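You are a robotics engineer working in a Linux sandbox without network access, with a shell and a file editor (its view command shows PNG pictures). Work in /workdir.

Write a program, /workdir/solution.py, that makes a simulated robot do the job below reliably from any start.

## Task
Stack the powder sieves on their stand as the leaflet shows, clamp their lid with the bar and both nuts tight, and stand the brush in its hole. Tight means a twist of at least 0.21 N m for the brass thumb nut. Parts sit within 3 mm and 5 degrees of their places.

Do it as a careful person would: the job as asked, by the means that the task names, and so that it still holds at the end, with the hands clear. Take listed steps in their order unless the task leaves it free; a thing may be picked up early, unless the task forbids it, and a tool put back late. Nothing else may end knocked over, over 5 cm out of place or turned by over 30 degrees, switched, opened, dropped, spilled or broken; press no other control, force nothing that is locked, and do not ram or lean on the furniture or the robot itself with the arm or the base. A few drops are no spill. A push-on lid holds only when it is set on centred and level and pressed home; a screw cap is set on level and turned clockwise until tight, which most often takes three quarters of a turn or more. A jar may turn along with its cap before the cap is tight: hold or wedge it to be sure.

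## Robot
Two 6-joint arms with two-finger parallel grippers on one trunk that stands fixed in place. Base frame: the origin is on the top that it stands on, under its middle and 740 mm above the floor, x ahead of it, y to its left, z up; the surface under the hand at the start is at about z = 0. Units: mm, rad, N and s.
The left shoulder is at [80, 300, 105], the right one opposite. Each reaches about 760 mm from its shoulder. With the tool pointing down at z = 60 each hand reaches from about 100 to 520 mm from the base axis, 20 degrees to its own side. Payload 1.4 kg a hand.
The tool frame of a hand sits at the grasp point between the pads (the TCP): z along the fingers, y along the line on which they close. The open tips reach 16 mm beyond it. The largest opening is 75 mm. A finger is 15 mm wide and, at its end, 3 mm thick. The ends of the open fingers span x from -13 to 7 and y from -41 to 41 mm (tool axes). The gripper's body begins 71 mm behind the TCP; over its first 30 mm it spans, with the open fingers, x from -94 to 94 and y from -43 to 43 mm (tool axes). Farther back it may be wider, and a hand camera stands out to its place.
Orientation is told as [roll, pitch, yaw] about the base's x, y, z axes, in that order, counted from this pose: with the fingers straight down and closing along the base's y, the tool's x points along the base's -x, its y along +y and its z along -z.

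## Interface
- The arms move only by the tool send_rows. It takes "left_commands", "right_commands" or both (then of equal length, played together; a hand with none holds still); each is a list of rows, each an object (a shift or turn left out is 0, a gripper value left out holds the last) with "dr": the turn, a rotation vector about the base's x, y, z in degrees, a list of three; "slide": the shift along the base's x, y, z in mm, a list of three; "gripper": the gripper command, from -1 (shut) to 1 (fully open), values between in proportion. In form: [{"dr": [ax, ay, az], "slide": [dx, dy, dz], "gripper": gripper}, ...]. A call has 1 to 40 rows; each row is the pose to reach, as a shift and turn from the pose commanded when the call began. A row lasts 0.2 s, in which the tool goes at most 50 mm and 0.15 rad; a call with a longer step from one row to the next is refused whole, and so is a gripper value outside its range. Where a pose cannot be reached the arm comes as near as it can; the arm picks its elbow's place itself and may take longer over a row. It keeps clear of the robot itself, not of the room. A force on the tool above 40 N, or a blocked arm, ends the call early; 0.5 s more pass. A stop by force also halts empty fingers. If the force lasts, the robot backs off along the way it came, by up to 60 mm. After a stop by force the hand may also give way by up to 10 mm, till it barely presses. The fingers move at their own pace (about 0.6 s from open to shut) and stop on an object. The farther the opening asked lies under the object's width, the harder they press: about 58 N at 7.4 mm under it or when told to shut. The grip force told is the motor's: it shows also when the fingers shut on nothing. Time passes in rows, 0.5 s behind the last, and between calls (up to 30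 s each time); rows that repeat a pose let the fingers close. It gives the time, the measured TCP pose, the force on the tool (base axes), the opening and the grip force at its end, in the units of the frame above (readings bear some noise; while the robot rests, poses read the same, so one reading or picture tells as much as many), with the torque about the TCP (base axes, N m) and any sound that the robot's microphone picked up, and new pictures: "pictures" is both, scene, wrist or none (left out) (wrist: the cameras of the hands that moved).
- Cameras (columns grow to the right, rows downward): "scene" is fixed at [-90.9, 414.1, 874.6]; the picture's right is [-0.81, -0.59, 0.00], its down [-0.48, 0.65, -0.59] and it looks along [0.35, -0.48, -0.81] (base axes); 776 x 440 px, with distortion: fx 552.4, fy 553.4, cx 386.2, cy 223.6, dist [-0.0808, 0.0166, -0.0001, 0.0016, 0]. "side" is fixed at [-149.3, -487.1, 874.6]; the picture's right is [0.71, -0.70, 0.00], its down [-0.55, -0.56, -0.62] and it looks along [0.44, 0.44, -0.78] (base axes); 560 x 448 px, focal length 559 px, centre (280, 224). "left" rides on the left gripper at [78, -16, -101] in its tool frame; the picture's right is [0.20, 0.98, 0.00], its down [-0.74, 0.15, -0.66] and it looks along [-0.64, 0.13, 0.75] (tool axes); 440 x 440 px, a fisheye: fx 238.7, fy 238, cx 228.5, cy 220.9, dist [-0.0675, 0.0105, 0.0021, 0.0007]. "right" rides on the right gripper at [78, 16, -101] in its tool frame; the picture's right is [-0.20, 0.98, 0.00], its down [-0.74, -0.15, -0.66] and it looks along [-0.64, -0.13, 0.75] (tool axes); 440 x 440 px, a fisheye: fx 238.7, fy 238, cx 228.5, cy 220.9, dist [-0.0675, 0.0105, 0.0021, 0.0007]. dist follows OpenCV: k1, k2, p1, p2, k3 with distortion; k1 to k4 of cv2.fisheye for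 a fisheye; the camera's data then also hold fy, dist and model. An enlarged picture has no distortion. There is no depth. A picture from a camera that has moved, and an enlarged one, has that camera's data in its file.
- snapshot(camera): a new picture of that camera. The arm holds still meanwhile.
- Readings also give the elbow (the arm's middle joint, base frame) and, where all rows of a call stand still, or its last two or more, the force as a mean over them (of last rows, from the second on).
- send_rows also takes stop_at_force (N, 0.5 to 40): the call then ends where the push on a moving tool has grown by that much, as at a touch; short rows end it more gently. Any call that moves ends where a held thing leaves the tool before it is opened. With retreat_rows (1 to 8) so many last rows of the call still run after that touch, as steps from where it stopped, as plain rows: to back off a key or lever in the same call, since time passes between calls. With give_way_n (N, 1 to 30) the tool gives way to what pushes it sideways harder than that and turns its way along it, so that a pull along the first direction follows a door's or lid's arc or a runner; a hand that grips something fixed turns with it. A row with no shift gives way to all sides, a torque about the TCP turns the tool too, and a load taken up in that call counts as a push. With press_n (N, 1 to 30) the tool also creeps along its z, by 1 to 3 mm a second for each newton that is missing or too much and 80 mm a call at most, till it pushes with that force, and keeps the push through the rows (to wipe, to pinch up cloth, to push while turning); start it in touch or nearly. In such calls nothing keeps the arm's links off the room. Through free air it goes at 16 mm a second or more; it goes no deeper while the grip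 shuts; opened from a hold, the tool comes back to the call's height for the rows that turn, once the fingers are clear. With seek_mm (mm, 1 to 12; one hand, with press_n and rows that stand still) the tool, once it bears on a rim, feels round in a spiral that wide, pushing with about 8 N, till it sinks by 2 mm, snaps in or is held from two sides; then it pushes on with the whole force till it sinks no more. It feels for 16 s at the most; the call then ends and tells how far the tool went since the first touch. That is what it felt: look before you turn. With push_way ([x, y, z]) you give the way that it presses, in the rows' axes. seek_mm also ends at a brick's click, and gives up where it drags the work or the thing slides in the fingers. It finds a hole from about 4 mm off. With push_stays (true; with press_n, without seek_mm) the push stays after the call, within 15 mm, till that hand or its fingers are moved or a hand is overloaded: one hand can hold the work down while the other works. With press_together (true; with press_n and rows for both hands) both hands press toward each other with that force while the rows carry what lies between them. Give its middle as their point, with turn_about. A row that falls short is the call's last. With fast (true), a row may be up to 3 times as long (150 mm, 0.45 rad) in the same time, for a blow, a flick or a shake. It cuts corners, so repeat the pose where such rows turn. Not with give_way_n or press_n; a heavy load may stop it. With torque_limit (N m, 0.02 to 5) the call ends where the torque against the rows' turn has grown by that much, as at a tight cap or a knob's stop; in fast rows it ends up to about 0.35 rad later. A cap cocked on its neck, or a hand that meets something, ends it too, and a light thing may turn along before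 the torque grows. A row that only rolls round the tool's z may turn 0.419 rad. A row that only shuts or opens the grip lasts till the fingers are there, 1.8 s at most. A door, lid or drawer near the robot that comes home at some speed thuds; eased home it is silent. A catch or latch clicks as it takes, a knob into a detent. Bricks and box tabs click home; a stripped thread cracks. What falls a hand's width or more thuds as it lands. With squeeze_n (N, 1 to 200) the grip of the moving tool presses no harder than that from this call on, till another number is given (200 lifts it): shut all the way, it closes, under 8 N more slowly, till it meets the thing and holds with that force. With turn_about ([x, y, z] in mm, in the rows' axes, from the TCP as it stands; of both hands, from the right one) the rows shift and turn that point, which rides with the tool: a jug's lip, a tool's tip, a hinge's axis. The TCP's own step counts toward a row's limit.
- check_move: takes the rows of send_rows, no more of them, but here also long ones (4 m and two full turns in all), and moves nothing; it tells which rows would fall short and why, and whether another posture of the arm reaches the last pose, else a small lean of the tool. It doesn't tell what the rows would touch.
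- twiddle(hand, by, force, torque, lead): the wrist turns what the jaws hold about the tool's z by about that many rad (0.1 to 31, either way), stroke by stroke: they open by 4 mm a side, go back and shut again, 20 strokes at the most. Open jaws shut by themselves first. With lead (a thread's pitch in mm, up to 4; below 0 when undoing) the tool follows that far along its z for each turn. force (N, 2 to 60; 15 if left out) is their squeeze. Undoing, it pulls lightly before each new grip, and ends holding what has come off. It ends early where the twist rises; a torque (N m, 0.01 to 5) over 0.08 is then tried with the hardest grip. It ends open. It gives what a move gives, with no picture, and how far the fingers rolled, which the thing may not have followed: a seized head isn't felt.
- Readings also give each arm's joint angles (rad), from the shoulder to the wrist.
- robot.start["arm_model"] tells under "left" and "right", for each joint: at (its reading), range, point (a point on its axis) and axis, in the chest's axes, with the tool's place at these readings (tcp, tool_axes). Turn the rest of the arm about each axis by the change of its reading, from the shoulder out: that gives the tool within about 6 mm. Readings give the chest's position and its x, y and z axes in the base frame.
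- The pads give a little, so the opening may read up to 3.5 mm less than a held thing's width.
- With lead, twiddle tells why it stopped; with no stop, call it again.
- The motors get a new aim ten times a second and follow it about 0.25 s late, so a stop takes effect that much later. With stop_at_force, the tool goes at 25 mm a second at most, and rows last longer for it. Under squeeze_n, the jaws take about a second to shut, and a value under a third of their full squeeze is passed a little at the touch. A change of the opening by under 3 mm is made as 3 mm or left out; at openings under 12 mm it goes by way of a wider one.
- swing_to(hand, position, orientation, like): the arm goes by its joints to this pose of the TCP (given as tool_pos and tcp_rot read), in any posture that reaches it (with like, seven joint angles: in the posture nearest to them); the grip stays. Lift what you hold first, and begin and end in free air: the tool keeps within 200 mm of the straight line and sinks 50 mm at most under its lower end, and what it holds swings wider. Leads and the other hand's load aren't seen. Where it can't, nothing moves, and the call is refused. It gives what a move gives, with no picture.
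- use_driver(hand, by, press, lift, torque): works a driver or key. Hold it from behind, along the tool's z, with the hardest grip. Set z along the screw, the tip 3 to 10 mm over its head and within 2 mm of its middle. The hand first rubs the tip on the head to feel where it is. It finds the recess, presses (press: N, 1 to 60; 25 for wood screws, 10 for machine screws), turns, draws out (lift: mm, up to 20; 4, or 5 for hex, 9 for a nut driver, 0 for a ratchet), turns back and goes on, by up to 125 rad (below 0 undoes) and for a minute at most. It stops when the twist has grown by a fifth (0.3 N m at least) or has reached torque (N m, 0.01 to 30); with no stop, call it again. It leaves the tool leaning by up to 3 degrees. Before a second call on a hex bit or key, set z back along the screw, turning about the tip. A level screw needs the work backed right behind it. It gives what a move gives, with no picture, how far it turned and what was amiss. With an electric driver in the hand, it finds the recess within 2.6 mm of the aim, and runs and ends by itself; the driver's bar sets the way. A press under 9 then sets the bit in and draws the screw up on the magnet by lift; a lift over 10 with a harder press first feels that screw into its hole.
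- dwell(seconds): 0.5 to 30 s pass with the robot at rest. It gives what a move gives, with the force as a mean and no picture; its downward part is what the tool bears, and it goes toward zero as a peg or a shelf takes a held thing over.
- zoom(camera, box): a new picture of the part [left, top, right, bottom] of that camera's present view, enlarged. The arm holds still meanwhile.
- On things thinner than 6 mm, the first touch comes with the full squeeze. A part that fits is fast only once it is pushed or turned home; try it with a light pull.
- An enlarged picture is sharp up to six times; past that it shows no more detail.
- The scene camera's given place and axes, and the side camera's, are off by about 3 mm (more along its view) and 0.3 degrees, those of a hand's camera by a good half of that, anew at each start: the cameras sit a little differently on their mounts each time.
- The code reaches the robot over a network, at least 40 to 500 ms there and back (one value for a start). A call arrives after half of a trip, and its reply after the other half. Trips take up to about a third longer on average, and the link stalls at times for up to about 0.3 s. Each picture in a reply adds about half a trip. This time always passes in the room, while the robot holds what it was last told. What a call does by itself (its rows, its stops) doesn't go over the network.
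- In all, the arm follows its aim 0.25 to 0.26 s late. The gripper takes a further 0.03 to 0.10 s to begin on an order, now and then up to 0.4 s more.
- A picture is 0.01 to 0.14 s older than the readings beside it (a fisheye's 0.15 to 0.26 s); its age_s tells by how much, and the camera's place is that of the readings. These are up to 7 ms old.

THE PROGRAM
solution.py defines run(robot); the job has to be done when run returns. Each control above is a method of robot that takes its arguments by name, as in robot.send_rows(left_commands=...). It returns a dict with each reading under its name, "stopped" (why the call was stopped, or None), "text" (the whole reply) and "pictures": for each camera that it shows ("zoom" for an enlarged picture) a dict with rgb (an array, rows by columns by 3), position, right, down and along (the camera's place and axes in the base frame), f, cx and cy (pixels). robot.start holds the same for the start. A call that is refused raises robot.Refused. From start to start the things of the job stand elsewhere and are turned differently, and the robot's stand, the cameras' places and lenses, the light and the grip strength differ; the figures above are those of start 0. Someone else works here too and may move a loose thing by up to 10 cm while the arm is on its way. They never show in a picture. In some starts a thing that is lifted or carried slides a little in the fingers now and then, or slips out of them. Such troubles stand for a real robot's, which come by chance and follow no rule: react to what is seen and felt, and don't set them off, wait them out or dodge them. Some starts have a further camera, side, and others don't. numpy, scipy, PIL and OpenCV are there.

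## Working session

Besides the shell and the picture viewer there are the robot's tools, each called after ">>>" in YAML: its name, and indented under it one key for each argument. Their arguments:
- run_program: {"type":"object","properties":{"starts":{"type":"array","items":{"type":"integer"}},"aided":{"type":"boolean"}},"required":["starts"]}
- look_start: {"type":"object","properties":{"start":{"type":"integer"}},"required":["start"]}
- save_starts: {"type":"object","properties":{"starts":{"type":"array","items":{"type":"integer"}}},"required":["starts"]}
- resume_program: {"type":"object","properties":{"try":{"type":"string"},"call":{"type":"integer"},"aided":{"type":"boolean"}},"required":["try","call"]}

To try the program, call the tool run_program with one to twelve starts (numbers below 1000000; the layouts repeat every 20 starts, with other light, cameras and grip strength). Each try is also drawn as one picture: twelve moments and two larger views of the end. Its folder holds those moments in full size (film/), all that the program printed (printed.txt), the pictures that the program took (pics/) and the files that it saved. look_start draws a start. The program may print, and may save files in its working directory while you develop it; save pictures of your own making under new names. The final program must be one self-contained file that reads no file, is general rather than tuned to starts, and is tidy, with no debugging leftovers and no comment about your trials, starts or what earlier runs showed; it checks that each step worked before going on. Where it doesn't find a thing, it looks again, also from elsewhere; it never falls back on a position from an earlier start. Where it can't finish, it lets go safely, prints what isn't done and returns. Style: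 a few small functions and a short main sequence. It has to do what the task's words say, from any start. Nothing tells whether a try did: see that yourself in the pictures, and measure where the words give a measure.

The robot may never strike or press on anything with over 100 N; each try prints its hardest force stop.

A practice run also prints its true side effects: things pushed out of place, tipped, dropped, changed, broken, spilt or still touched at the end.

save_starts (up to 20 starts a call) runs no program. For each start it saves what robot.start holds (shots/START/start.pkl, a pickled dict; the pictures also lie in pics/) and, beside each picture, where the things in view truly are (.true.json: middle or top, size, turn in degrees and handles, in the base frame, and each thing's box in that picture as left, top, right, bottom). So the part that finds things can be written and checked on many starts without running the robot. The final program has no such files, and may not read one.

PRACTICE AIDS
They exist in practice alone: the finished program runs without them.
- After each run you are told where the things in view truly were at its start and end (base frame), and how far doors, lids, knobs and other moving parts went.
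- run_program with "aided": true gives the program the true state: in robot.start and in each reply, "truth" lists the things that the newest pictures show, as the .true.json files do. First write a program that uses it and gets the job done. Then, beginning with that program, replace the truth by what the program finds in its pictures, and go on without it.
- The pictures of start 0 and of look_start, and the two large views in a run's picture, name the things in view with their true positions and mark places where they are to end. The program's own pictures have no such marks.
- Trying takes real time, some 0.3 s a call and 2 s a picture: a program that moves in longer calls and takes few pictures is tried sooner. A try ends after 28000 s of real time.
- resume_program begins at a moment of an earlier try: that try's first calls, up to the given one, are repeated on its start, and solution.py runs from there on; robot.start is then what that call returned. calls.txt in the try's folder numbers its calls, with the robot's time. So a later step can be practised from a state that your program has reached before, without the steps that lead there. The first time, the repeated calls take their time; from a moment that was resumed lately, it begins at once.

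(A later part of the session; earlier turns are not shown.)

```bash
cd /workdir; for s in 0 1 2 3 5; do echo == $s; awk '/^DROP|FAILED/{p=1} p' runs/036_start$s/log.txt | grep "^DROP\|^LANDED\|inspect\|^ plan.*(\|PRINT\|FAILED\|DONE\|let go\|force on" | sed 's/np.float64//; s/\[t\([0-9]*\) c.*/t\1/' | cut -c1-150; done
```

```text
== 0
DROP left nut tilt 107 [  94.5 -206.3  120.4]
LANDED left nut TRUE nut [  77. -162.   17.] t90 y87
  inspect nut [  79.1 -160.9   25.8] t90 0.62 [78 59 20] 0.7 TRUE nut [  77. -162.   17.] t90 y87
DONE left nut t174
 plan black [143.8  -6.8  12.1] t0 relay ('left', (0, 26, 26), -30, 59, 2, 25, None) t174
DROP black tilt 93 [164.1  22.7 172. ]
LANDED black TRUE black [166.  33.  12.] t0 y-144
  inspect sieve [165.5  35.3  12.1] t0 0.73 [3 3 4] 2.3 TRUE black [166.  33.  12.] t0 y-144
  inspect sieve [ 92.1 107.5  41.6] t90 0.65 [103 104 104] 0.0 TRUE black [166.  33.  12.] t0 y-144
  inspect sieve [77.8 51.3 42.3] t90 0.65 [74 66 58] 0.0 TRUE black [166.  33.  12.] t0 y-144
  inspect sieve [122.9  61.4  42.5] t90 0.64 [69 61 54] 0.0 TRUE black [166.  33.  12.] t0 y-144
  inspect sieve [125.7 115.3  40. ] t90 0.64 [114 115 115] 0.0 TRUE black [166.  33.  12.] t0 y-144
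  inspect sieve [ -66.9 -242.3   46.9] t97 0.74 [91 91 89] 0.0 TRUE blue [  48. -304.   12.] t0 y90
  inspect sieve [-107.6 -191.8   26.6] t88 0.63 [38 49 63] 0.0 TRUE pan [-100.  -75.    9.] t25 y-162
DONE black t261
 plan lid [ -44.7 -176.    12.6] t1 relay ('right', (0, 0, 9), -35, -59, 2, 7, None) t261
DROP lid tilt 98 [ 169.3 -172.5  110.7]
LANDED lid TRUE lid [ 155. -196.   15.] t138 y-33
  inspect lid [212.2  48.8  43.2] t138 0.52 [11 11 12] 0.0 TRUE lid [ 155. -196.   15.] t138 y-33
  inspect lid [ 157.1 -189.9   37.5] t138 0.60 [18 18 18] 0.0 TRUE lid [ 155. -196.   15.] t138 y-33
 plan lid [ 157.1 -189.9   37.5] t138 relay ('right', (0, 0, 9), (-92.96693569126688), 24, 2, 10, None) t325
 plan lid [ 90.8 127.   32.5] t58 route ('right', (0, 0, 21), 45, 107, 2, 25, (14, 2, 18)) t354
  let go t372
  inspect lid [ 97.8 116.6  12.2] t1 0.81 [38 39 44] 0.1 TRUE lid [102. 115.  12.] t0 y-168
  inspect lid [-175.2   48.3   24.1] t138 0.23 [80 69 55] 0.0 TRUE lid [102. 115.  12.] t0 y-168
  inspect lid [ -86.5 -188.    35.2] t128 0.25 [31 31 34] 0.0 TRUE lid [102. 115.  12.] t0 y-168
  inspect lid [-116.8 -171.2   36.4] t132 0.46 [52 65 84] 0.0 TRUE lid [102. 115.  12.] t0 y-168
DONE lid t406
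 plan brush [ 135.2 -285.7    6.2] t1 relay ('right', (0, 0, 46), 45, -15, 2, 35, None) t406
DROP brush tilt 21 [ -60.3 -207.8   71.5]
LANDED brush TRUE brush [ -17.  -267.   -29.5] t88 y-146
  inspect brush [ -42.9 -223.6   20.5] t91 0.64 [79 53 34] 0.0 TRUE brush [ -17.  -267.   -29.5] t88 y-146
  inspect brush [235.8 117.9  20.4] t89 0.44 [84 73 61] 0.0 TRUE brush [ -17.  -267.   -29.5] t88 y-146
 plan brush [ -42.9 -223.6   20.5] t91 relay ('right', (0, 0, 46), (100.56588925847049), -45, 2, 11, None) t468
 plan brush [ -88.4 -148.8   20.5] t91 route ('right', (0, 0, 46), 55, -35, 2, 10, (75, 3, 15)) t496
  let go t512
  inspect brush [-141.2 -124.1    4.3] t90 0.42 [26 27 28] 0.0 TRUE brush [ -49.  -186.   -29.5] t88 y-135
  inspect brush [-105.3 -135.4   18.2] t90 0.52 [82 55 35] 0.0 TRUE brush [ -49.  -186.   -29.5] t88 y-135
  inspect brush [ 145.6 -259.2    9.5] t5 0.56 [62 48 32] -0.8 TRUE brush [ -49.  -186.   -29.5] t88 y-135
 plan brush [ 145.6 -259.2    9.5] t5 route ('right', (0, 0, 46), 45, 59, 2, 36, (75, 3, 15)) t541
PRINT brush: a part is not where it was expected t552
  inspect brush [ 115.1 -233.5   24.6] t92 0.42 [49 38 26] 0.0 TRUE brush [ -49.  -186.   -29.5] t88 y-135
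  inspect brush [ 117.9 -322.4   22.1] t89 0.39 [49 38 26] 0.0 TRUE brush [ -49.  -186.   -29.5] t88 y-135
  inspect brush [ 114.1 -217.1   30.1] t93 0.25 [50 39 28] 0.0 TRUE brush [ -49.  -186.   -29.5] t88 y-135
  inspect brush [ 121.9 -239.3   21.7] t93 0.36 [48 37 25] 0.0 TRUE brush [ -49.  -186.   -29.5] t88 y-135
  inspect brush [-108.7 -135.8   18.7] t90 0.49 [84 59 41] 0.0 TRUE brush [ -49.  -186.   -29.5] t88 y-135
  inspect brush [ 127.8 -240.5   26.2] t96 0.40 [98 80 58] 0.0 TRUE brush [ -49.  -186.   -29.5] t88 y-135
  inspect brush [ -35.  -173.9   45.9] t118 0.48 [84 57 36] -1.1 TRUE brush [ -49.  -186.   -29.5] t88 y-135
  inspect brush [ 229.  -165.1   25.3] t89 0.42 [61 53 43] 0.0 TRUE brush [ -49.  -186.   -29.5] t88 y-135
  inspect brush [118.4 304.3  15.2] t90 0.28 [81 71 59] -1.2 TRUE brush [ -49.  -186.   -29.5] t88 y-135
  inspect brush [ 97.6 304.4  16.1] t91 0.29 [79 69 56] -1.2 TRUE brush [ -49.  -186.   -29.5] t88 y-135
  inspect brush [214.5  79.1  45.9] t86 0.47 [70 60 49] -1.9 TRUE brush [ -49.  -186.   -29.5] t88 y-135
  inspect brush [213.9  85.6  46.7] t83 0.50 [70 60 49] -1.8 TRUE brush [ -49.  -186.   -29.5] t88 y-135
  inspect brush [211.2  97.5  51.5] t86 0.50 [72 61 50] -1.6 TRUE brush [ -49.  -186.   -29.5] t88 y-135
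  inspect brush [216.6 178.9  40.6] t87 0.46 [79 69 57] 0.0 TRUE brush [ -49.  -186.   -29.5] t88 y-135
  inspect brush [239.5 -75.5   5.4] t92 0.48 [65 56 47] -1.3 TRUE brush [ -49.  -186.   -29.5] t88 y-135
  inspect brush [231.7 -87.8  18.5] t91 0.52 [60 52 44] 0.0 TRUE brush [ -49.  -186.   -29.5] t88 y-135
PRINT brush: it cannot be taken where it lies t702
  inspect brush [ 55.5 225.8  28.1] t89 0.30 [57 56 56] -2.8 TRUE brush [ -49.  -186.   -29.5] t88 y-135
  inspect brush [ 37.2 212.3  14.7] t4 0.31 [72 65 20] -2.9 TRUE brush [ -49.  -186.   -29.5] t88 y-135
  inspect brush [79.9 23.2  5.7] t1 0.41 [62 58 58] -0.9 TRUE brush [ -49.  -186.   -29.5] t88 y-135
  inspect brush [ 16.4 103.5  29.3] t87 0.44 [50 49 50] -1.9 TRUE brush [ -49.  -186.   -29.5] t88 y-135
  inspect brush [229.3 -75.2  17.7] t90 0.48 [72 62 51] -0.1 TRUE brush [ -49.  -186.   -29.5] t88 y-135
  inspect brush [228.4 -69.8  17.2] t88 0.49 [89 77 64] -0.1 TRUE brush [ -49.  -186.   -29.5] t88 y-135
  inspect brush [ 243.4 -158.1   -6.1] t92 0.47 [77 66 54] 0.0 TRUE brush [ -49.  -186.   -29.5] t88 y-135
  inspect brush [ 243.2 -149.6   -6. ] t91 0.50 [75 65 54] 0.0 TRUE brush [ -49.  -186.   -29.5] t88 y-135
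  inspect brush [229.2  22.6  19.8] t91 0.53 [87 75 63] 0.0 TRUE brush [ -49.  -186.   -29.5] t88 y-135
  inspect brush [221.2 155.   37.4] t88 0.40 [74 64 53] 0.0 TRUE brush [ -49.  -186.   -29.5] t88 y-135
  inspect brush [ -43.6 -185.    17.5] t89 0.41 [104 105 104] 0.0 TRUE brush [ -49.  -186.   -29.5] t88 y-135
  inspect brush [217.8 137.   42.3] t89 0.49 [72 62 51] 0.0 TRUE brush [ -49.  -186.   -29.5] t88 y-135
  inspect brush [223.1  98.3  32.9] t89 0.52 [76 65 53] 0.0 TRUE brush [ -49.  -186.   -29.5] t88 y-135
  inspect brush [ -82.9 -148.6   19.7] t90 0.62 [85 58 38] 0.0 TRUE brush [ -49.  -186.   -29.5] t88 y-135
 plan brush [ -82.9 -148.6   19.7] t90 route ('right', (0, 0, 46), 55, -36, 2, 8, (75, 3, 15)) t809
  let go t898
DONE brush t912
== 1
DROP left nut tilt 100 [-39.  169.2 116.8]
LANDED left nut TRUE nut [ -8. 182.  17.] t90 y-52
  inspect nut [-17.3 178.9  29.1] t90 0.72 [67 48 12] 0.6 TRUE nut [ -8. 182.  17.] t90 y-52
 plan left nut [-17.3 178.9  29.1] t90 relay ('left', (0, 0, 7), (74.88165305760623), 24, 2, 16, None) t204
 plan left nut [-61.  129.7  15.8] t30 route ('left', (0, 0, 13), 35, 29, 2, 16, (-45, 2, 21)) t226
  let go t248
  inspect nut [-63.9 132.5  15.3] t1 0.85 [86 68 23] 0.2 TRUE nut [-61. 130.  12.] t0 y-77
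  inspect nut [ 66.2 210.8  26.4] t91 0.55 [81 78 76] 0.0 TRUE nut [-61. 130.  12.] t0 y-77
  inspect nut [-107.3  164.    19.9] t95 0.53 [73 68 64] 0.0 TRUE nut [-61. 130.  12.] t0 y-77
  inspect nut [-171.2  142.9   17. ] t91 0.35 [56 39 31] 0.0 TRUE nut [-61. 130.  12.] t0 y-77
DONE left nut t288
 plan green [  74.3 -171.1   12.2] t0 relay ('right', (0, -26, 26), 0, -104, 2, 25, None) t288
DROP green tilt 56 [ 35.6 159.9 138.9]
LANDED green TRUE green [ 54. 164.  12.] t0 y-145
  inspect sieve [ 54.1 162.2  12.3] t0 0.74 [ 7 34 15] 2.1 TRUE green [ 54. 164.  12.] t0 y-145
  inspect sieve [-68.5  56.   45. ] t98 0.67 [107 108 107] 0.0 TRUE pan [-116.  -46.    3.] t7 y-26
  inspect sieve [-67.8  91.1  40.5] t98 0.66 [106 106 107] 0.0 TRUE red [-129.  158.    0.] t0 y30
DONE green t366
 plan lid [-125.4 -139.    -2.4] t0 relay ('right', (0, 0, 21), 5, -30, 2, 20, None) t366
FAILED lid Trouble('a part is not where it was expected')
 plan brush [ 139.9 -285.8    6.8] t0 relay ('right', (0, 0, 46), 45, -15, 2, 32, None) t385
DROP brush tilt 20 [184.6 -53.9  64. ]
LANDED brush TRUE brush [218.    8.  -30.5] t90 y-25
  inspect brush [129.5 134.4  19.8] t90 0.35 [44 42 35] 0.5 TRUE brush [218.    8.  -30.5] t90 y-25
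  inspect brush [236.5 -14.8  11.3] t91 0.27 [64 55 45] -1.8 TRUE brush [218.    8.  -30.5] t90 y-25
  inspect brush [183.5 -36.8  24.8] t92 0.55 [74 49 29] -1.2 TRUE brush [218.    8.  -30.5] t90 y-25
  inspect brush [189.5 -36.7  22. ] t92 0.60 [86 59 37] -0.6 TRUE brush [218.    8.  -30.5] t90 y-25
 plan brush [183.5 -36.8  24.8] t92 relay ('right', (0, 0, 46), (102.35818103879961), 34, 2, 9, None) t490
 plan brush [-80.7 160.3  23.4] t92 route ('left', (0, 0, 46), 55, 45, 2, 11, (0, 2, 11)) t525
 plan brush [153.5 -29.2  23.4] t92 route ('right', (0, 0, 46), 55, -68, 2, 11, (59, 2, 17)) t538
  let go t559
  inspect brush [ 64.  -79.3  11.5] t5 0.42 [58 52 48] -0.3 TRUE brush [154.  -74.  -29.5] t88 y-179
  inspect brush [63.1 84.  15.2] t5 0.41 [66 58 50] -0.9 TRUE brush [154.  -74.  -29.5] t88 y-179
  inspect brush [ 134.5 -110.    18.6] t3 0.42 [52 48 48] -0.5 TRUE brush [154.  -74.  -29.5] t88 y-179
  inspect brush [149.9 125.1  14.3] t6 0.46 [63 53 44] -0.7 TRUE brush [154.  -74.  -29.5] t88 y-179
  inspect brush [157.6 128.9   8.2] t6 0.40 [69 58 49] -0.8 TRUE brush [154.  -74.  -29.5] t88 y-179
  inspect brush [110.4 102.6   2.4] t4 0.43 [61 56 53] -0.8 TRUE brush [154.  -74.  -29.5] t88 y-179
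  inspect brush [149.7 -27.   26.9] t91 0.65 [96 69 47] 0.0 TRUE brush [154.  -74.  -29.5] t88 y-179
  inspect brush [  23.3 -143.6    9.1] t0 0.47 [54 50 47] -1.0 TRUE brush [154.  -74.  -29.5] t88 y-179
  inspect brush [  22.9 -142.    21.2] t5 0.48 [62 57 54] -1.1 TRUE brush [154.  -74.  -29.5] t88 y-179
  inspect brush [143.5  58.8  32.5] t99 0.26 [26 25 24] 0.0 TRUE brush [154.  -74.  -29.5] t88 y-179
  inspect brush [155.2  -2.6  16.1] t86 0.53 [89 65 47] -2.1 TRUE brush [154.  -74.  -29.5] t88 y-179
  inspect brush [-79.8  23.1  38.1] t116 0.32 [66 56 44] -2.4 TRUE brush [154.  -74.  -29.5] t88 y-179
 plan brush [155.2  -2.6  16.1] t86 route ('right', (0, 0, 46), 55, -72, 2, 9, (59, 2, 17)) t644
  let go t733
DONE brush t748
== 2
DROP left nut tilt 88 [ 97.9 -61.9 126.9]
LANDED left nut TRUE nut [  69. -138.   12.] t0 y33
  inspect nut [  70.1 -137.4   13.4] t0 0.79 [64 50 15] -0.6 TRUE nut [  69. -138.   12.] t0 y33
DONE left nut t163
 plan white [-127.9  124.6    0.4] t1 relay ('left', (0, 0, 9), 45, -29, 2, 7, None) t163
  NOTE left ['stops so far: 1, the hardest at 52 N', "stopped in row 4 (left hand): the force on the tool passed its limit at 52 N (the readings are f
FAILED white Trouble("stopped in row 4 (left hand): the force on the tool passed its limit at 52 N (the readings are from after the stop) (hand on the
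 plan lid [ -95.1 -340.6    8. ] t19 relay ('right', (0, 0, 9), -35, 44, 2, 13, None) t182
DROP lid tilt 96 [ 21.  181.4 143.4]
LANDED lid TRUE lid [ -6. 145.  12.] t180 y-5
  inspect lid [-10.4 142.9  37.4] t178 0.60 [55 58 64] -1.6 TRUE lid [ -6. 145.  12.] t180 y-5
  inspect lid [ 28.3 -30.   57.2] t140 0.40 [35 38 44] 0.0 TRUE lid [ -6. 145.  12.] t180 y-5
 plan lid [-10.4 142.9  37.4] t178 relay ('right', (0, 0, 9), (-133.4055239610965), 0, 2, 13, None) t275
  let go t362
  inspect lid [58.1  5.  45.9] t138 0.55 [57 60 66] -1.6 TRUE lid [72. -5. 15.] t138 y-117
  inspect lid [   0.9 -122.8   38.9] t141 0.37 [28 30 36] 0.0 TRUE lid [72. -5. 15.] t138 y-117
 plan lid [58.1  5.  45.9] t138 relay ('left', (0, 0, 9), (122.94923744314355), -32, 2, 7, None) t403
 plan lid [ 94.8 -62.   38. ] t78 route ('left', (0, 0, 21), 45, -50, 2, 8, (0, 2, 18)) t440
  let go t462
  inspect lid [200.4 -29.7  47.5] t141 0.64 [31 31 32] 0.0 TRUE lid [116. -43.  12.] t0 y178
  inspect lid [115.8 -44.9  12.5] t0 0.76 [27 28 31] 0.2 TRUE lid [116. -43.  12.] t0 y178
  inspect lid [ 144.7 -328.    35.3] t123 0.43 [82 66 48] 0.0 TRUE lid [116. -43.  12.] t0 y178
DONE lid t490
 plan brush [ 139.4 -284.9    7.1] t0 relay ('right', (0, 0, 46), 45, 0, 2, 35, None) t490
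DROP brush tilt 26 [ 182.7 -115.1   69.3]
LANDED brush TRUE brush [179.  -42.  -29.5] t88 y155
  inspect brush [ 112.2 -320.5   37.8] t89 0.30 [42 33 22] 0.0 TRUE brush [179.  -42.  -29.5] t88 y155
  inspect brush [189.7  -7.2  29.4] t88 0.41 [57 39 30] 0.4 TRUE brush [179.  -42.  -29.5] t88 y155
  inspect brush [  -7.3 -124.4   25.5] t3 0.42 [46 46 47] -0.7 TRUE brush [179.  -42.  -29.5] t88 y155
  inspect brush [ 233.9 -135.3   11.2] t91 0.28 [68 58 49] -2.0 TRUE brush [179.  -42.  -29.5] t88 y155
  inspect brush [245.3 107.5  -6.1] t94 0.51 [55 47 39] -0.8 TRUE brush [179.  -42.  -29.5] t88 y155
  inspect brush [153.3 -85.5  23. ] t91 0.57 [69 51 38] 0.0 TRUE brush [179.  -42.  -29.5] t88 y155
  inspect brush [245.8  75.5  -7.7] t93 0.49 [58 50 41] -0.8 TRUE brush [179.  -42.  -29.5] t88 y155
  inspect brush [245.4  24.1  -7.5] t94 0.48 [60 51 42] -0.1 TRUE brush [179.  -42.  -29.5] t88 y155
  inspect brush [245.7  83.3  -7.8] t94 0.50 [56 48 40] -0.9 TRUE brush [179.  -42.  -29.5] t88 y155
  inspect brush [246.3  -9.   -9.6] t94 0.47 [57 49 40] 0.0 TRUE brush [179.  -42.  -29.5] t88 y155
PRINT brush: it cannot be taken where it lies t608
  inspect brush [ 225.9 -147.4   38.3] t87 0.45 [65 56 47] 0.0 TRUE brush [179.  -42.  -29.5] t88 y155
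  inspect brush [ 229.2 -100.9   19.7] t91 0.45 [66 57 49] -1.0 TRUE brush [179.  -42.  -29.5] t88 y155
  inspect brush [153.  -89.4  20.5] t91 0.63 [86 59 37] -1.2 TRUE brush [179.  -42.  -29.5] t88 y155
  inspect brush [227.8  28.9  23.3] t93 0.46 [63 55 46] -1.2 TRUE brush [179.  -42.  -29.5] t88 y155
  inspect brush [ 223.2 -170.8   47.1] t86 0.51 [65 56 48] 0.0 TRUE brush [179.  -42.  -29.5] t88 y155
PRINT brush: it cannot be taken where it lies t650
  inspect brush [186.4 -14.5  31.7] t89 0.34 [74 53 36] 0.2 TRUE brush [179.  -42.  -29.5] t88 y155
  inspect brush [151.5 -83.2  23.7] t91 0.42 [83 60 43] -1.0 TRUE brush [179.  -42.  -29.5] t88 y155
  inspect brush [  -6.8 -108.2   29.5] t4 0.51 [40 39 40] -1.6 TRUE brush [179.  -42.  -29.5] t88 y155
  inspect brush [-94.8  61.6  13.2] t88 0.42 [35 32 28] -2.9 TRUE brush [179.  -42.  -29.5] t88 y155
  inspect brush [ 234.5 -339.3    7.7] t91 0.31 [72 62 51] 0.0 TRUE brush [179.  -42.  -29.5] t88 y155
  inspect brush [154.6 -85.8  20. ] t91 0.57 [87 63 45] 0.0 TRUE brush [179.  -42.  -29.5] t88 y155
PRINT brush: it cannot be taken where it lies t723
  inspect brush [121.7  56.9  24.8] t2 0.47 [43 46 52] -1.0 TRUE brush [179.  -42.  -29.5] t88 y155
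  inspect brush [55.8 -1.8 11.2] t5 0.42 [46 48 52] -0.6 TRUE brush [179.  -42.  -29.5] t88 y155
  inspect brush [ 55.8 160.3   3.3] t6 0.47 [50 49 50] -2.7 TRUE brush [179.  -42.  -29.5] t88 y155
  inspect brush [149.  -95.8  11.7] t5 0.42 [86 62 42] -1.4 TRUE brush [179.  -42.  -29.5] t88 y155
  inspect brush [233.4   0.9   5. ] t93 0.25 [71 61 50] -1.0 TRUE brush [179.  -42.  -29.5] t88 y155
< truncated lines 181-182 >
...1.4  22.8] t89 0.47 [83 56 33] -0.9 TRUE brush [179.  -42.  -29.5] t88 y155
  inspect brush [231.9 -59.4  13.5] t92 0.26 [76 66 55] -1.4 TRUE brush [179.  -42.  -29.5] t88 y155
  inspect brush [231.3  -6.   15.2] t92 0.24 [73 63 52] -1.1 TRUE brush [179.  -42.  -29.5] t88 y155
  inspect brush [245.2 -84.3  18.8] t88 0.27 [58 59 63] -1.5 TRUE brush [179.  -42.  -29.5] t88 y155
  inspect brush [ 240.5 -136.3   -4.2] t95 0.45 [62 53 44] 0.0 TRUE brush [179.  -42.  -29.5] t88 y155
  inspect brush [ 112.8 -221.    29.2] t95 0.32 [42 33 22] 0.0 TRUE brush [179.  -42.  -29.5] t88 y155
  inspect brush [ 151.1 -101.4   28.2] t92 0.49 [72 49 28] -2.2 TRUE brush [179.  -42.  -29.5] t88 y155
  inspect brush [ 236.7 -187.3   -3.9] t93 0.46 [62 53 44] 0.0 TRUE brush [179.  -42.  -29.5] t88 y155
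  inspect brush [ 237.1 -212.6   -3.8] t93 0.45 [64 55 46] 0.0 TRUE brush [179.  -42.  -29.5] t88 y155
  inspect brush [ 138.  -118.1   22.2] t89 0.54 [72 49 29] -2.9 TRUE brush [179.  -42.  -29.5] t88 y155
 plan brush [ 138.  -118.1   22.2] t89 relay ('right', (0, 0, 46), (99.19085013084532), 47, 2, 11, None) t889
 plan brush [ 124.4 -197.8   18.4] t89 route ('right', (0, 0, 46), 55, -69, 2, 9, (45, 2, 16)) t925
  let go t981
  inspect brush [ -90.2 -268.9   17.3] t89 0.69 [84 60 39] -0.6 TRUE brush [ -47.  -280.   -29.5] t88 y-107
 plan brush [ -90.2 -268.9   17.3] t89 relay ('right', (0, 0, 46), (98.65954314823567), -11, 2, 10, None) t1005
  let go t1065
  inspect brush [ 110.4 -329.3   41.1] t89 0.49 [42 33 23] 0.0 TRUE brush [ 199.  -211.   -29.5] t88 y28
  inspect brush [ 117.4 -329.1   33.5] t90 0.41 [46 36 25] 0.0 TRUE brush [ 199.  -211.   -29.5] t88 y28
  inspect brush [ 234.1 -273.4   17.4] t89 0.48 [70 46 26] 0.0 TRUE brush [ 199.  -211.   -29.5] t88 y28
  inspect brush [ 216.9 -255.9   23.6] t93 0.73 [72 48 28] 0.0 TRUE brush [ 199.  -211.   -29.5] t88 y28
 plan brush [ 216.9 -255.9   23.6] t93 relay ('right', (0, 0, 46), (102.57249551909194), 86, 2, 13, None) t1096
 plan brush [ 146.9 -164.5   23.8] t93 route ('right', (0, 0, 46), 55, -57, 2, 11, (45, 2, 16)) t1124
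  let go t1150
FAILED brush KeyError()
== 3
DROP left nut tilt 104 [ 195.  -107.7  113.9]
LANDED left nut TRUE nut [ 210. -113.   12.] t0 y177
  inspect nut [ 208.6 -112.2   12. ] t1 0.82 [59 45 13] -0.3 TRUE nut [ 210. -113.   12.] t0 y177
  inspect nut [ 163.9 -283.8   33.3] t91 0.44 [51 43 36] 0.0 TRUE nut [ 172. -162.   12.] t0 y49
DONE left nut t173
 plan blue [ 199.8 -288.4   12.2] t1 relay ('right', (0, 0, 9), -35, -105, 3, 7, None) t173
  NOTE right ['stops so far: 1, the hardest at 40 N', 'stopped in row 1 (right hand): the force on the tool passed its limit at 40 N (the readings are
FAILED blue Trouble('stopped in row 1 (right hand): the force on the tool passed its limit at 40 N (the readings are from after the stop); the command
 plan lid [-126.1 -226.5   -2. ] t0 relay ('right', (0, 0, 21), -20, -14, 2, 19, None) t225
DROP lid tilt 80 [ 140.6 -125.3  140.8]
LANDED lid TRUE lid [ 173. -113.   17.] t12 y-73
  inspect lid [ 230.8 -144.3   35.9] t140 0.53 [91 90 89] 0.0 TRUE lid [ 173. -113.   17.] t12 y-73
  inspect lid [ 217.7 -110.9   37.4] t140 0.52 [70 70 75] 0.0 TRUE lid [ 173. -113.   17.] t12 y-73
  inspect lid [ 172.4 -115.7   16.7] t12 0.76 [32 33 37] -0.2 TRUE lid [ 173. -113.   17.] t12 y-73
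  inspect lid [213.6  58.7  38.5] t140 0.59 [4 4 4] 0.0 TRUE lid [ 173. -113.   17.] t12 y-73
DONE lid t295
 plan brush [ 134.5 -284.7    7.9] t1 relay ('right', (0, 0, 46), 45, 0, 2, 30, None) t295
DROP brush tilt 20 [  43.2 -257.6   72.3]
LANDED brush TRUE brush [  60.  -321.   -30.5] t90 y-171
  inspect brush [-153.5  -55.2   14.3] t87 0.47 [60 52 44] 0.0 TRUE brush [  60.  -321.   -30.5] t90 y-171
  inspect brush [  53.1 -278.7   18. ] t90 0.53 [78 55 35] 0.0 TRUE brush [  60.  -321.   -30.5] t90 y-171
 plan brush [  53.1 -278.7   18. ] t90 route ('right', (0, 0, 46), 55, -62, 2, 7, (59, 2, 17)) t360
  let go t458
DONE brush t473
== 5
DROP left nut tilt 107 [ 181.8 -143.5  134.9]
LANDED left nut TRUE nut [ 194. -132.   12.] t0 y-61
  inspect nut [ 191.8 -131.1   13.2] t1 0.76 [61 47 13] -0.1 TRUE nut [ 194. -132.   12.] t0 y-61
DONE left nut t182
 plan yellow [ 47.8 283.5  12.3] t2 relay ('left', (0, 0, 9), -35, 134, 2, 8, None) t182
DROP yellow tilt 89 [ -36.2 -278.5  140.1]
LANDED yellow TRUE yellow [ -35. -301.   12.] t0 y103
  inspect sieve [ -35.8 -298.3   13.3] t1 0.85 [57 43  0] 1.6 TRUE yellow [ -35. -301.   12.] t0 y103
  inspect sieve [ -75.1 -158.7   45. ] t117 0.64 [78 79 77] 0.0 TRUE green [  60. -185.   12.] t0 y-90
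  inspect sieve [-128.9   -6.1   33.2] t63 0.63 [65 57 49] 0.0 TRUE red [-118.  229.    0.] t0 y-97
  inspect sieve [ -74.7 -126.    44.9] t117 0.65 [81 81 79] 0.0 TRUE green [  60. -185.   12.] t0 y-90
  inspect sieve [-124.1   44.9   25.3] t63 0.65 [60 53 45] 0.0 TRUE red [-118.  229.    0.] t0 y-97
DONE yellow t255
 plan lid [ -50.9 -186.1   12.2] t0 relay ('right', (0, 0, 9), -35, 135, 2, 7, None) t255
DROP lid tilt 104 [  13.5 -222.8  111.3]
LANDED lid TRUE lid [ -17. -223.   15.] t138 y7
  inspect lid [ -36.9 -338.5   24.1] t179 0.58 [73 73 74] 2.4 TRUE lid [ -17. -223.   15.] t138 y7
  inspect lid [ -48.6 -330.2   37.7] t137 0.21 [52 51  4] -0.2 TRUE lid [ -17. -223.   15.] t138 y7
  inspect lid [ -11.  -227.8   39.4] t138 0.61 [48 50 53] -0.7 TRUE lid [ -17. -223.   15.] t138 y7
  inspect lid [-246.4  -96.8   35.3] t139 0.23 [30 31 33] -0.4 TRUE lid [ -17. -223.   15.] t138 y7
 plan lid [ -11.  -227.8   39.4] t138 relay ('left', (0, 0, 9), (-92.66629633970427), -12, 2, 13, None) t362
 plan lid [ -45.8 -191.3   32.4] t58 route ('left', (0, 0, 21), 45, -27, 2, 15, (0, 2, 18)) t392
  let go t411
  inspect lid [ -53.2 -192.1   16.1] t1 0.81 [26 27 30] 0.1 TRUE lid [ -53. -189.   12.] t0 y-43
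  inspect lid [-116.4 -323.2   -6.4] t2 0.38 [41 43 48] -1.0 TRUE lid [ -53. -189.   12.] t0 y-43
DONE lid t444
 plan brush [ 133.6 -285.2    5.2] t2 relay ('right', (0, 0, 46), 45, 0, 2, 27, None) t444
DROP brush tilt 21 [ 164.6 -184.8   63.3]
LANDED brush TRUE brush [ 241.  -208.   -33.5] t99 y33
  inspect brush [ 121.8 -243.9   22.3] t88 0.37 [28 22 15] 0.0 TRUE brush [ 241.  -208.   -33.5] t99 y33
  inspect brush [ 118.1 -328.8   27. ] t92 0.43 [32 25 18] 0.0 TRUE brush [ 241.  -208.   -33.5] t99 y33
  inspect brush [ 219.2 -211.8   28.2] t90 0.30 [79 55 35] 0.0 TRUE brush [ 241.  -208.   -33.5] t99 y33
  inspect brush [  -6.3 -122.1   27.8] t7 0.46 [51 50 50] -0.1 TRUE brush [ 241.  -208.   -33.5] t99 y33
  inspect brush [ 193.1 -154.3   29.5] t85 0.47 [90 61 34] -1.3 TRUE brush [ 241.  -208.   -33.5] t99 y33
  inspect brush [ 197.2 -158.2   23.7] t84 0.48 [85 57 32] -1.3 TRUE brush [ 241.  -208.   -33.5] t99 y33
  inspect brush [ 128.6 -328.5   21. ] t92 0.42 [33 27 19] 0.0 TRUE brush [ 241.  -208.   -33.5] t99 y33
  inspect brush [244.2 -52.1   7.5] t92 0.50 [81 82 87] 0.0 TRUE brush [ 241.  -208.   -33.5] t99 y33
  inspect brush [ 205.2 -168.6   20. ] t91 0.54 [73 49 28] 0.0 TRUE brush [ 241.  -208.   -33.5] t99 y33
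  inspect brush [243.1 -81.1   8.7] t92 0.49 [75 76 80] 0.0 TRUE brush [ 241.  -208.   -33.5] t99 y33
PRINT brush: it cannot be taken where it lies t559
  inspect brush [ 121.5 -236.5   26.2] t90 0.41 [29 22 15] 0.0 TRUE brush [ 241.  -208.   -33.5] t99 y33
  inspect brush [ 251.8 -238.9   20.4] t89 0.44 [82 54 31] 0.0 TRUE brush [ 241.  -208.   -33.5] t99 y33
  inspect brush [ 239.5 -123.6    5.2] t92 0.49 [64 55 46] 0.0 TRUE brush [ 241.  -208.   -33.5] t99 y33
  inspect brush [233.6  67.2  15.9] t90 0.59 [63 54 44] 0.0 TRUE brush [ 241.  -208.   -33.5] t99 y33
  inspect brush [218.4 -97.7  37.9] t88 0.44 [69 60 49] 0.0 TRUE brush [ 241.  -208.   -33.5] t99 y33
PRINT brush: it cannot be taken where it lies t608
  inspect brush [29.6 30.7 48.4] t4 0.49 [64 61 57] -0.9 TRUE brush [ 241.  -208.   -33.5] t99 y33
  inspect brush [74.5 -5.5 20.1] t2 0.41 [63 56 47] -1.4 TRUE brush [ 241.  -208.   -33.5] t99 y33
  inspect brush [221.6 179.8  36.6] t86 0.43 [68 59 49] -3.7 TRUE brush [ 241.  -208.   -33.5] t99 y33
  inspect brush [ 226.8 -103.3   21.6] t88 0.31 [67 58 49] 0.0 TRUE brush [ 241.  -208.   -33.5] t99 y33
  inspect brush [229.7 157.4  17.4] t89 0.29 [68 60 50] 0.0 TRUE brush [ 241.  -208.   -33.5] t99 y33
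  inspect brush [-96.3 137.4  12.9] t90 0.34 [91 80 67] -1.3 TRUE brush [ 241.  -208.   -33.5] t99 y33
  inspect brush [ 120.7 -239.4   17.3] t88 0.42 [28 23 16] 0.0 TRUE brush [ 241.  -208.   -33.5] t99 y33
  inspect brush [ 136.1 -336.    13.8] t88 0.32 [67 59 48] 0.0 TRUE brush [ 241.  -208.   -33.5] t99 y33
  inspect brush [ 236.2 -131.7   -1.1] t91 0.42 [64 56 45] 0.0 TRUE brush [ 241.  -208.   -33.5] t99 y33
  inspect brush [ 133.2 -337.    11.5] t88 0.30 [71 61 51] -0.7 TRUE brush [ 241.  -208.   -33.5] t99 y33
  inspect brush [ 207.6 -170.5   18.8] t92 0.51 [70 46 25] 0.0 TRUE brush [ 241.  -208.   -33.5] t99 y33
PRINT brush: it cannot be taken where it lies t703
  inspect brush [ 122.2 -335.1   26.9] t88 0.35 [29 23 16] 0.0 TRUE brush [ 241.  -208.   -33.5] t99 y33
  inspect brush [ -25.3 -112.9   24.1] t91 0.40 [24 24 23] 0.0 TRUE brush [ 241.  -208.   -33.5] t99 y33
  inspect brush [ 133.3 -243.8   22.1] t94 0.47 [29 24 16] 0.0 TRUE brush [ 241.  -208.   -33.5] t99 y33
  inspect brush [ 211.5 -174.3    2.8] t4 0.35 [107  74  44] -1.2 TRUE brush [ 241.  -208.   -33.5] t99 y33
  inspect brush [-100.5  171.4    6.8] t93 0.37 [32  9  5] -2.2 TRUE brush [ 241.  -208.   -33.5] t99 y33
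  inspect brush [226.3 -86.4  29.8] t93 0.51 [84 72 59] 0.0 TRUE brush [ 241.  -208.   -33.5] t99 y33
  inspect brush [63.3 94.3 25.9] t8 0.41 [69 63 56] -0.9 TRUE brush [ 241.  -208.   -33.5] t99 y33
  inspect brush [ 106.3 -128.4   13.2] t7 0.45 [65 63 59] -1.1 TRUE brush [ 241.  -208.   -33.5] t99 y33
  inspect brush [ 4.  55.5 36.2] t88 0.37 [48 48 48] 0.0 TRUE brush [ 241.  -208.   -33.5] t99 y33
  inspect brush [19.  65.  18.9] t90 0.39 [56 55 54] 0.0 TRUE brush [ 241.  -208.   -33.5] t99 y33
  inspect brush [ 142.  -152.3    4.8] t7 0.42 [67 65 62] -1.5 TRUE brush [ 241.  -208.   -33.5] t99 y33
  inspect brush [ 123.8 -140.9   15.2] t1 0.45 [63 61 58] -1.3 TRUE brush [ 241.  -208.   -33.5] t99 y33
  inspect brush [  67.2 -107.5   28.4] t4 0.40 [61 56 52] -1.1 TRUE brush [ 241.  -208.   -33.5] t99 y33
  inspect brush [ 181.1 -389.4   17.6] t89 0.41 [81 72 59] 0.0 TRUE brush [ 241.  -208.   -33.5] t99 y33
  inspect brush [ 155.  -121.5   21.4] t91 0.31 [68 53 16] 0.0 TRUE brush [ 241.  -208.   -33.5] t99 y33
  inspect brush [225.2  95.4  29.1] t89 0.47 [71 61 50] -0.5 TRUE brush [ 241.  -208.   -33.5] t99 y33
  inspect brush [229.3 105.3  20.2] t92 0.48 [72 62 51] 0.0 TRUE brush [ 241.  -208.   -33.5] t99 y33
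  inspect brush [222.8  71.1  33.5] t90 0.48 [64 55 44] -0.7 TRUE brush [ 241.  -208.   -33.5] t99 y33
  inspect brush [230.8  24.2  18.3] t91 0.51 [70 61 50] 0.0 TRUE brush [ 241.  -208.   -33.5] t99 y33
  inspect brush [102.3 -96.8  15.4] t4 0.45 [55 50 45] -1.3 TRUE brush [ 241.  -208.   -33.5] t99 y33
  inspect brush [-83.  141.5   7.5] t7 0.32 [97 97 97] -1.6 TRUE brush [ 241.  -208.   -33.5] t99 y33
  inspect brush [ 65.9 -85.1   7.2] t3 0.42 [53 50 47] -1.1 TRUE brush [ 241.  -208.   -33.5] t99 y33
  inspect brush [62.  80.3 34. ] t9 0.40 [56 52 48] -0.3 TRUE brush [ 241.  -208.   -33.5] t99 y33
  inspect brush [ 136.8 -117.2   12.5] t2 0.47 [49 50 55] -1.8 TRUE brush [ 241.  -208.   -33.5] t99 y33
  inspect brush [108.  101.6  30.8] t3 0.48 [53 48 44] -0.7 TRUE brush [ 241.  -208.   -33.5] t99 y33
  inspect brush [  11.7 -327.7   18.3] t86 0.34 [41 36 17] 0.0 TRUE brush [ 241.  -208.   -33.5] t99 y33
  inspect brush [   5.3 -326.1   17.1] t89 0.36 [38 33 16] 0.0 TRUE brush [ 241.  -208.   -33.5] t99 y33
  inspect brush [-168.6 -400.9    1.7] t5 0.29 [23 23 24] -0.7 TRUE brush [ 241.  -208.   -33.5] t99 y33
  inspect brush [-187.3 -543.9    6.1] t92 0.36 [25 26 27] -3.1 TRUE brush [ 241.  -208.   -33.5] t99 y33
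  inspect brush [ 129.3 -337.1   16.3] t91 0.33 [73 63 51] -0.8 TRUE brush [ 241.  -208.   -33.5] t99 y33
  inspect brush [ 234.3 -236.7   22.9] t91 0.37 [76 52 30] 0.0 TRUE brush [ 241.  -208.   -33.5] t99 y33
  inspect brush [ 121.1 -331.2   22.4] t89 0.49 [29 23 16] 0.0 TRUE brush [ 241.  -208.   -33.5] t99 y33
  inspect brush [241.2  56.7   1.1] t94 0.50 [68 58 47] 0.0 TRUE brush [ 241.  -208.   -33.5] t99 y33
  inspect brush [240.1 229.    2. ] t93 0.40 [68 59 49] -1.2 TRUE brush [ 241.  -208.   -33.5] t99 y33
  inspect brush [-184.9 -291.3    2.4] t96 0.34 [35 36 37] 0.0 TRUE brush [ 241.  -208.   -33.5] t99 y33
  inspect brush [238.4 131.2  20.6] t90 0.33 [73 74 78] 0.0 TRUE brush [ 241.  -208.   -33.5] t99 y33
  inspect brush [223.3 -48.6  31.8] t91 0.52 [68 58 47] -0.9 TRUE brush [ 241.  -208.   -33.5] t99 y33
  inspect brush [228.1  14.7  22.4] t92 0.52 [68 58 47] 0.0 TRUE brush [ 241.  -208.   -33.5] t99 y33
  inspect brush [229.7  83.5  17.9] t88 0.49 [78 67 55] 0.0 TRUE brush [ 241.  -208.   -33.5] t99 y33
 plan brush [223.3 -48.6  31.8] t91 relay ('right', (0, 0, 46), (-80.9103453848792), 80, 2, 15, None) t1010
PRINT brush: the grip missed t1037
  inspect brush [  59.2 -134.1   24.2] t3 0.38 [55 55 53] -1.2 TRUE brush [ 241.  -208.   -33.5] t99 y33
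  inspect brush [ 54.3 122.8  16. ] t3 0.39 [54 53 53] -1.2 TRUE brush [ 241.  -208.   -33.5] t99 y33
  inspect brush [242.6  58.7   2.7] t91 0.47 [70 60 49] 0.0 TRUE brush [ 241.  -208.   -33.5] t99 y33
  inspect brush [ 210.8 -168.5   23. ] t101 0.63 [89 61 36] -0.8 TRUE brush [ 241.  -208.   -33.5] t99 y33
  inspect brush [244.3  88.8   0.8] t93 0.46 [66 57 45] 0.0 TRUE brush [ 241.  -208.   -33.5] t99 y33
PRINT brush: it cannot be taken where it lies t1104
  inspect brush [ 133.  -329.3   19.8] t91 0.45 [25 20 13] 0.0 TRUE brush [ 241.  -208.   -33.5] t99 y33
  inspect brush [ 132.4 -327.6   19. ] t90 0.46 [25 20 13] 0.0 TRUE brush [ 241.  -208.   -33.5] t99 y33
  inspect brush [ 240.2 -132.3   30.9] t92 0.54 [81 82 87] 0.0 TRUE brush [ 241.  -208.   -33.5] t99 y33
  inspect brush [ 239.9 -144.3   31.4] t92 0.70 [81 82 86] 0.0 TRUE brush [ 241.  -208.   -33.5] t99 y33
  inspect brush [120.8  -2.9  23. ] t90 0.37 [51 53 55] -2.5 TRUE brush [ 241.  -208.   -33.5] t99 y33
  inspect brush [ 67.5 -22.1  21.8] t92 0.44 [57 54 52] -2.1 TRUE brush [ 241.  -208.   -33.5] t99 y33
  inspect brush [ 203.5 -168.5   29.4] t98 0.57 [77 52 28] -0.4 TRUE brush [ 241.  -208.   -33.5] t99 y33
  inspect brush [ 120.6 -333.3   31.3] t88 0.31 [29 23 16] -0.5 TRUE brush [ 241.  -208.   -33.5] t99 y33
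 plan brush [ 203.5 -168.5   29.4] t98 relay ('right', (0, 0, 46), (-88.21996273624278), 99, 2, 7, None) t1158
  NOTE right ['stops so far: 1, the hardest at 40 N', 'stopped in row 1 (right hand): the force on the tool passed its limit at 40 N (the readings are
PRINT brush: stopped in row 1 (right hand): the force on the tool passed its limit at 40 N (the readings are from after the stop); the commanded pose 
FAILED brush KeyError()
```

```bash
cd /workdir; for s in 2 3 6 7; do echo == $s; grep -B5 -A0 "stops so far: 1\|passed its limit.*F \[" runs/036_start$s/log.txt | sed 's/np.float64//; s/the force on the tool passed its limit//; s/(the readings are from after the stop)//; s/cp is now the measured one//' | grep -v "inspect\|pic\|lost\|view" | cut -c1-230 | head -14; done; grep -B1 "inspect sieve .* t[89][0-9] 0.[67]" runs/036_start{0,1}/log.txt | grep pic | head -8
```

```text
== 2
DONE left nut [t163 c108 cpu47 05:43]
  short: left hand would fall short: row 22, 23 (row 22: the arm would meet the robot's body; short by 28.0 mm and 0.035 rad; no clear posture reaches the last pose from here; it 
 plan white [-127.9  124.6    0.4] t1 relay ('left', (0, 0, 9), 45, -29, 2, 7, None) [t163 c110 cpu47 05:43]
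   see 43 l sieve d [ 0.6 -3.1  1.  -0.6 -0.1 -0. ] 0.72 at [-128.9  121.5    1.4] t1 TRUE white [-125.  123.    0.] t0 y101
  NOTE left ['stops so far: 1, the hardest at 52 N', "stopped in row 4 (left hand):  at 52 N  (hand on the robot's body); "] F [ 3.  -0.7  5.4] gap 75.0 at [-137.4  120.7   49.9] [t175 c119 cpu48 05:44]
FAILED white Trouble("stopped in row 4 (left hand):  at 52 N  (hand on the robot's body); the commanded pose is now the measured one")
  NOTE left ['stops so far: 1, the hardest at 52 N'] F [-0.1  0.6 -3.1] gap 75.0 at [-135.7  123.4   50.7] [t176 c120 cpu48 05:44]
  NOTE left ['stops so far: 1, the hardest at 52 N'] F [ 2.1 -0.4 -2.1] gap 75.0 at [-131.9  128.2   60.9] [t178 c121 cpu48 05:44]
  NOTE left ['stops so far: 1, the hardest at 52 N'] F [-1.5 -0.4 -4.3] gap 75.0 at [ 30.5 359.  283.9] [t182 c124 cpu49 05:44]
 plan lid [ -95.1 -340.6    8. ] t19 relay ('right', (0, 0, 9), -35, 44, 2, 13, None) [t182 c125 cpu49 05:44]
  NOTE right ['stops so far: 1, the hardest at 52 N'] F [0.5 0.4 1. ] gap 75.0 at [-101.1 -354.9   68.3] [t187 c128 cpu50 05:44]
  NOTE right ['stops so far: 1, the hardest at 52 N'] F [3.8 0.5 0.6] gap 75.0 at [-100.8 -355.5   67. ] [t188 c129 cpu50 05:44]
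  NOTE right ['stops so far: 1, the hardest at 52 N'] F [2.5 0.7 0.1] gap 75.0 at [-101.9 -355.    66.5] [t190 c130 cpu50 05:44]
  NOTE right ['stops so far: 1, the hardest at 52 N'] F [-0.5 -0.3  0.7] gap 75.0 at [-102.4 -354.1   66.2] [t191 c131 cpu50 05:44]
== 3
DONE left nut [t173 c107 cpu49 05:43]
 plan blue [ 199.8 -288.4   12.2] t1 relay ('right', (0, 0, 9), -35, -105, 3, 7, None) [t173 c108 cpu49 05:43]
   see 41 r sieve d [ 5.6 -5.3  0.1  0.  -0.6 -0. ] 0.84 at [ 193.2 -292.4   12.4] t0 TRUE blue [ 201. -290.   12.] t0 y-155
   see 42 r sieve d [ 1.8 -0.2 -0.6  0.4  0.1 -0. ] 0.86 at [ 192.6 -294.    11.8] t0 TRUE blue [ 201. -290.   12.] t0 y-155
   see 43 r sieve d [-1.3 -1.2 -0.  -0.  -0.2 -0. ] 0.87 at [ 191.8 -292.4   11.8] t0 TRUE blue [ 201. -290.   12.] t0 y-155
  NOTE right ['stops so far: 1, the hardest at 40 N', 'stopped in row 1 (right hand):  at 40 N ; '] F [ 6.  -2.1 -0.4] gap 70.1 at [ 192.1 -293.6   35.2] [t214 c142 cpu50 05:44]
FAILED blue Trouble('stopped in row 1 (right hand):  at 40 N ; the commanded pose is now the measured one')
  NOTE right ['stops so far: 1, the hardest at 40 N'] F [ 6.8 -3.5  0.9] gap 74.8 at [ 193.9 -294.3   36.1] [t216 c143 cpu50 05:44]
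  NOTE right ['stops so far: 1, the hardest at 40 N'] F [ 1.  -0.3 -2.1] gap 75.0 at [ 190.2 -292.4   78.9] [t219 c144 cpu51 05:44]
  NOTE right ['stops so far: 1, the hardest at 40 N'] F [ 1.9 -0.2  1.7] gap 75.0 at [  36.3 -364.   279.7] [t225 c147 cpu51 05:44]
 plan lid [-126.1 -226.5   -2. ] t0 relay None [t225 c147 cpu52 05:44]
 plan lid [-126.1 -226.5   -2. ] t0 relay ('right', (0, 0, 21), -20, -14, 2, 19, None) [t225 c148 cpu54 05:44]
  NOTE right ['stops so far: 1, the hardest at 40 N'] F [ 3.2 -1.   2.6] gap 42.0 at [  35.1 -365.2  279.2] [t229 c149 cpu54 05:44]
  NOTE right ['stops so far: 1, the hardest at 40 N'] F [2.4 0.1 1.9] gap 42.0 at [-122.9 -232.7   64. ] [t234 c152 cpu54 05:44]
== 6
 plan brush [ 132.9 -240.6   25.2] t95 route ('right', (0, 0, 46), 55, -64, 2, 10, (59, 2, 17)) [t671 c367 cpu226 05:59]
   see 107 r brush d [ 22.7 -11.2  -1.9   0.4  -1.5  -0. ] 0.35 at [ 121.6 -237.3    2.7] t94 TRUE brush [ 178.  -209.   -29.5] t88 y-170
   see 108 r brush d [ 2.4  1.9  1.   2.8 -1.6  0. ] 0.42 at [ 123.5 -238.     0.3] t92 TRUE brush [ 178.  -209.   -29.5] t88 y-170
  NOTE right ['stops so far: 1, the hardest at 43 N', 'stopped in row 1 (right hand):  at 43 N ; '] F [-2.9 -5.5  9.1] gap 0.0 at [ 123.9 -269.8   47. ] [t726 c395 cpu228 06:00]
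PRINT brush: stopped in row 1 (right hand):  at 43 N ; the commanded pose is now the measured one [t726 c395 cpu228 06:00]
     command < command < grip < _g < take < install < st < persist
  NOTE right ['stops so far: 1, the hardest at 43 N'] F [-3.7 -2.6  8.3] gap 35.7 at [ 121.2 -267.8   48.2] [t728 c396 cpu228 06:00]
  NOTE right ['stops so far: 1, the hardest at 43 N'] F [-0.7  3.2  5.4] gap 36.0 at [ 124.  -279.2   47.2] [t730 c397 cpu228 06:00]
  NOTE right ['stops so far: 1, the hardest at 43 N'] F [ 1.1  1.  -0.4] gap 36.0 at [  61.1 -513.1  266.7] [t737 c400 cpu228 06:00]
  NOTE left ['stops so far: 1, the hardest at 43 N'] F [1.9 0.2 2.4] gap 74.9 at [-51.6  54.7 183.8] [t742 c403 cpu229 06:00]
   see 110 l stand d [-0.5  0.3  0.7 -0.1 -0.  -0.2] 0.77 at [-1.9 -0.5 -0.4] t0 TRUE stand [ 0.   0.  11.5] t0 y-90
  stand [0. 0. 0. 0. 0. 0.] [t742 c405 cpu229 06:00]
  NOTE right ['stops so far: 1, the hardest at 43 N'] F [-1.   0.9 -2.1] gap 75.0 at [  61.  -512.9  267.1] [t745 c406 cpu230 06:00]
  NOTE right ['stops so far: 1, the hardest at 43 N'] F [ 1.7 -0.7  2.1] gap 75.0 at [ -34.5 -317.1  210.7] [t750 c409 cpu230 06:00]
== 7
 plan brush [ 200.5 -128.5   23.6] t90 route ('right', (0, 0, 46), 55, -81, 2, 13, (59, 2, 17)) [t952 c459 cpu414 06:10]
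   see 155 r brush d [-2.9  3.6  1.7  0.8  4.   0. ] 0.66 at [ 203.5 -131.2   26.5] t94 TRUE brush [ 193.  -180.   -29.5] t88 y-18
   see 156 r brush d [-1.2  0.6  0.7  0.3  0.5  0. ] 0.72 at [ 203.8 -132.1   27.6] t94 TRUE brush [ 193.  -180.   -29.5] t88 y-18
  NOTE right ['stops so far: 1, the hardest at 42 N', 'stopped in row 5 (right hand):  at 42 N ; '] F [-1.9 -1.6 15.2] gap 35.6 at [ 189.2 -181.5   56.7] [t978 c475 cpu415 06:10]
PRINT brush: stopped in row 5 (right hand):  at 42 N ; the commanded pose is now the measured one [t978 c475 cpu415 06:10]
     command < command < follow < settle < close_in < take < install < st < persist
  NOTE right ['stops so far: 1, the hardest at 42 N'] F [-2.  -2.4 14.3] gap 35.6 at [ 189.2 -181.6   56.9] [t979 c476 cpu415 06:10]
  NOTE right ['stops so far: 1, the hardest at 42 N'] F [ 0.7 -0.5 -3. ] gap 35.6 at [ 186.9 -179.8   65.2] [t981 c477 cpu415 06:10]
  NOTE right ['stops so far: 1, the hardest at 42 N'] F [-1.1  0.3 -2.3] gap 35.6 at [  16.3 -303.4  271.9] [t987 c480 cpu416 06:10]
  NOTE right ['stops so far: 1, the hardest at 42 N'] F [ 2.6 -1.3  2.9] gap 74.6 at [  16.  -302.5  271.3] [t989 c481 cpu416 06:10]
  NOTE right ['stops so far: 1, the hardest at 42 N'] F [-3.2 -0.8 -0.7] gap 74.6 at [ 55.7 -40.3 141.4] [t994 c484 cpu416 06:10]
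   see 158 r stand d [ 0.2  0.1 -0.2  0.1  0.  -0.1] 0.76 at [-2.7  1.9  4.5] t0 TRUE stand [ 0.   0.  11.5] t0 y-90
  stand [0. 0. 0. 0. 0. 0.] [t994 c486 cpu417 06:10]
  NOTE right ['stops so far: 1, the hardest at 42 N'] F [ 1.3 -0.7  2.7] gap 74.6 at [   5.  -165.9  220.8] [t1000 c489 cpu417 06:10]
runs/036_start0/log.txt-  pic 51
runs/036_start0/log.txt-  pic 52
runs/036_start0/log.txt-  pic 53
runs/036_start0/log.txt-  pic 54
runs/036_start0/log.txt-  pic 55
runs/036_start0/log.txt-  pic 56
runs/036_start1/log.txt-  pic 57
runs/036_start1/log.txt-  pic 58
```

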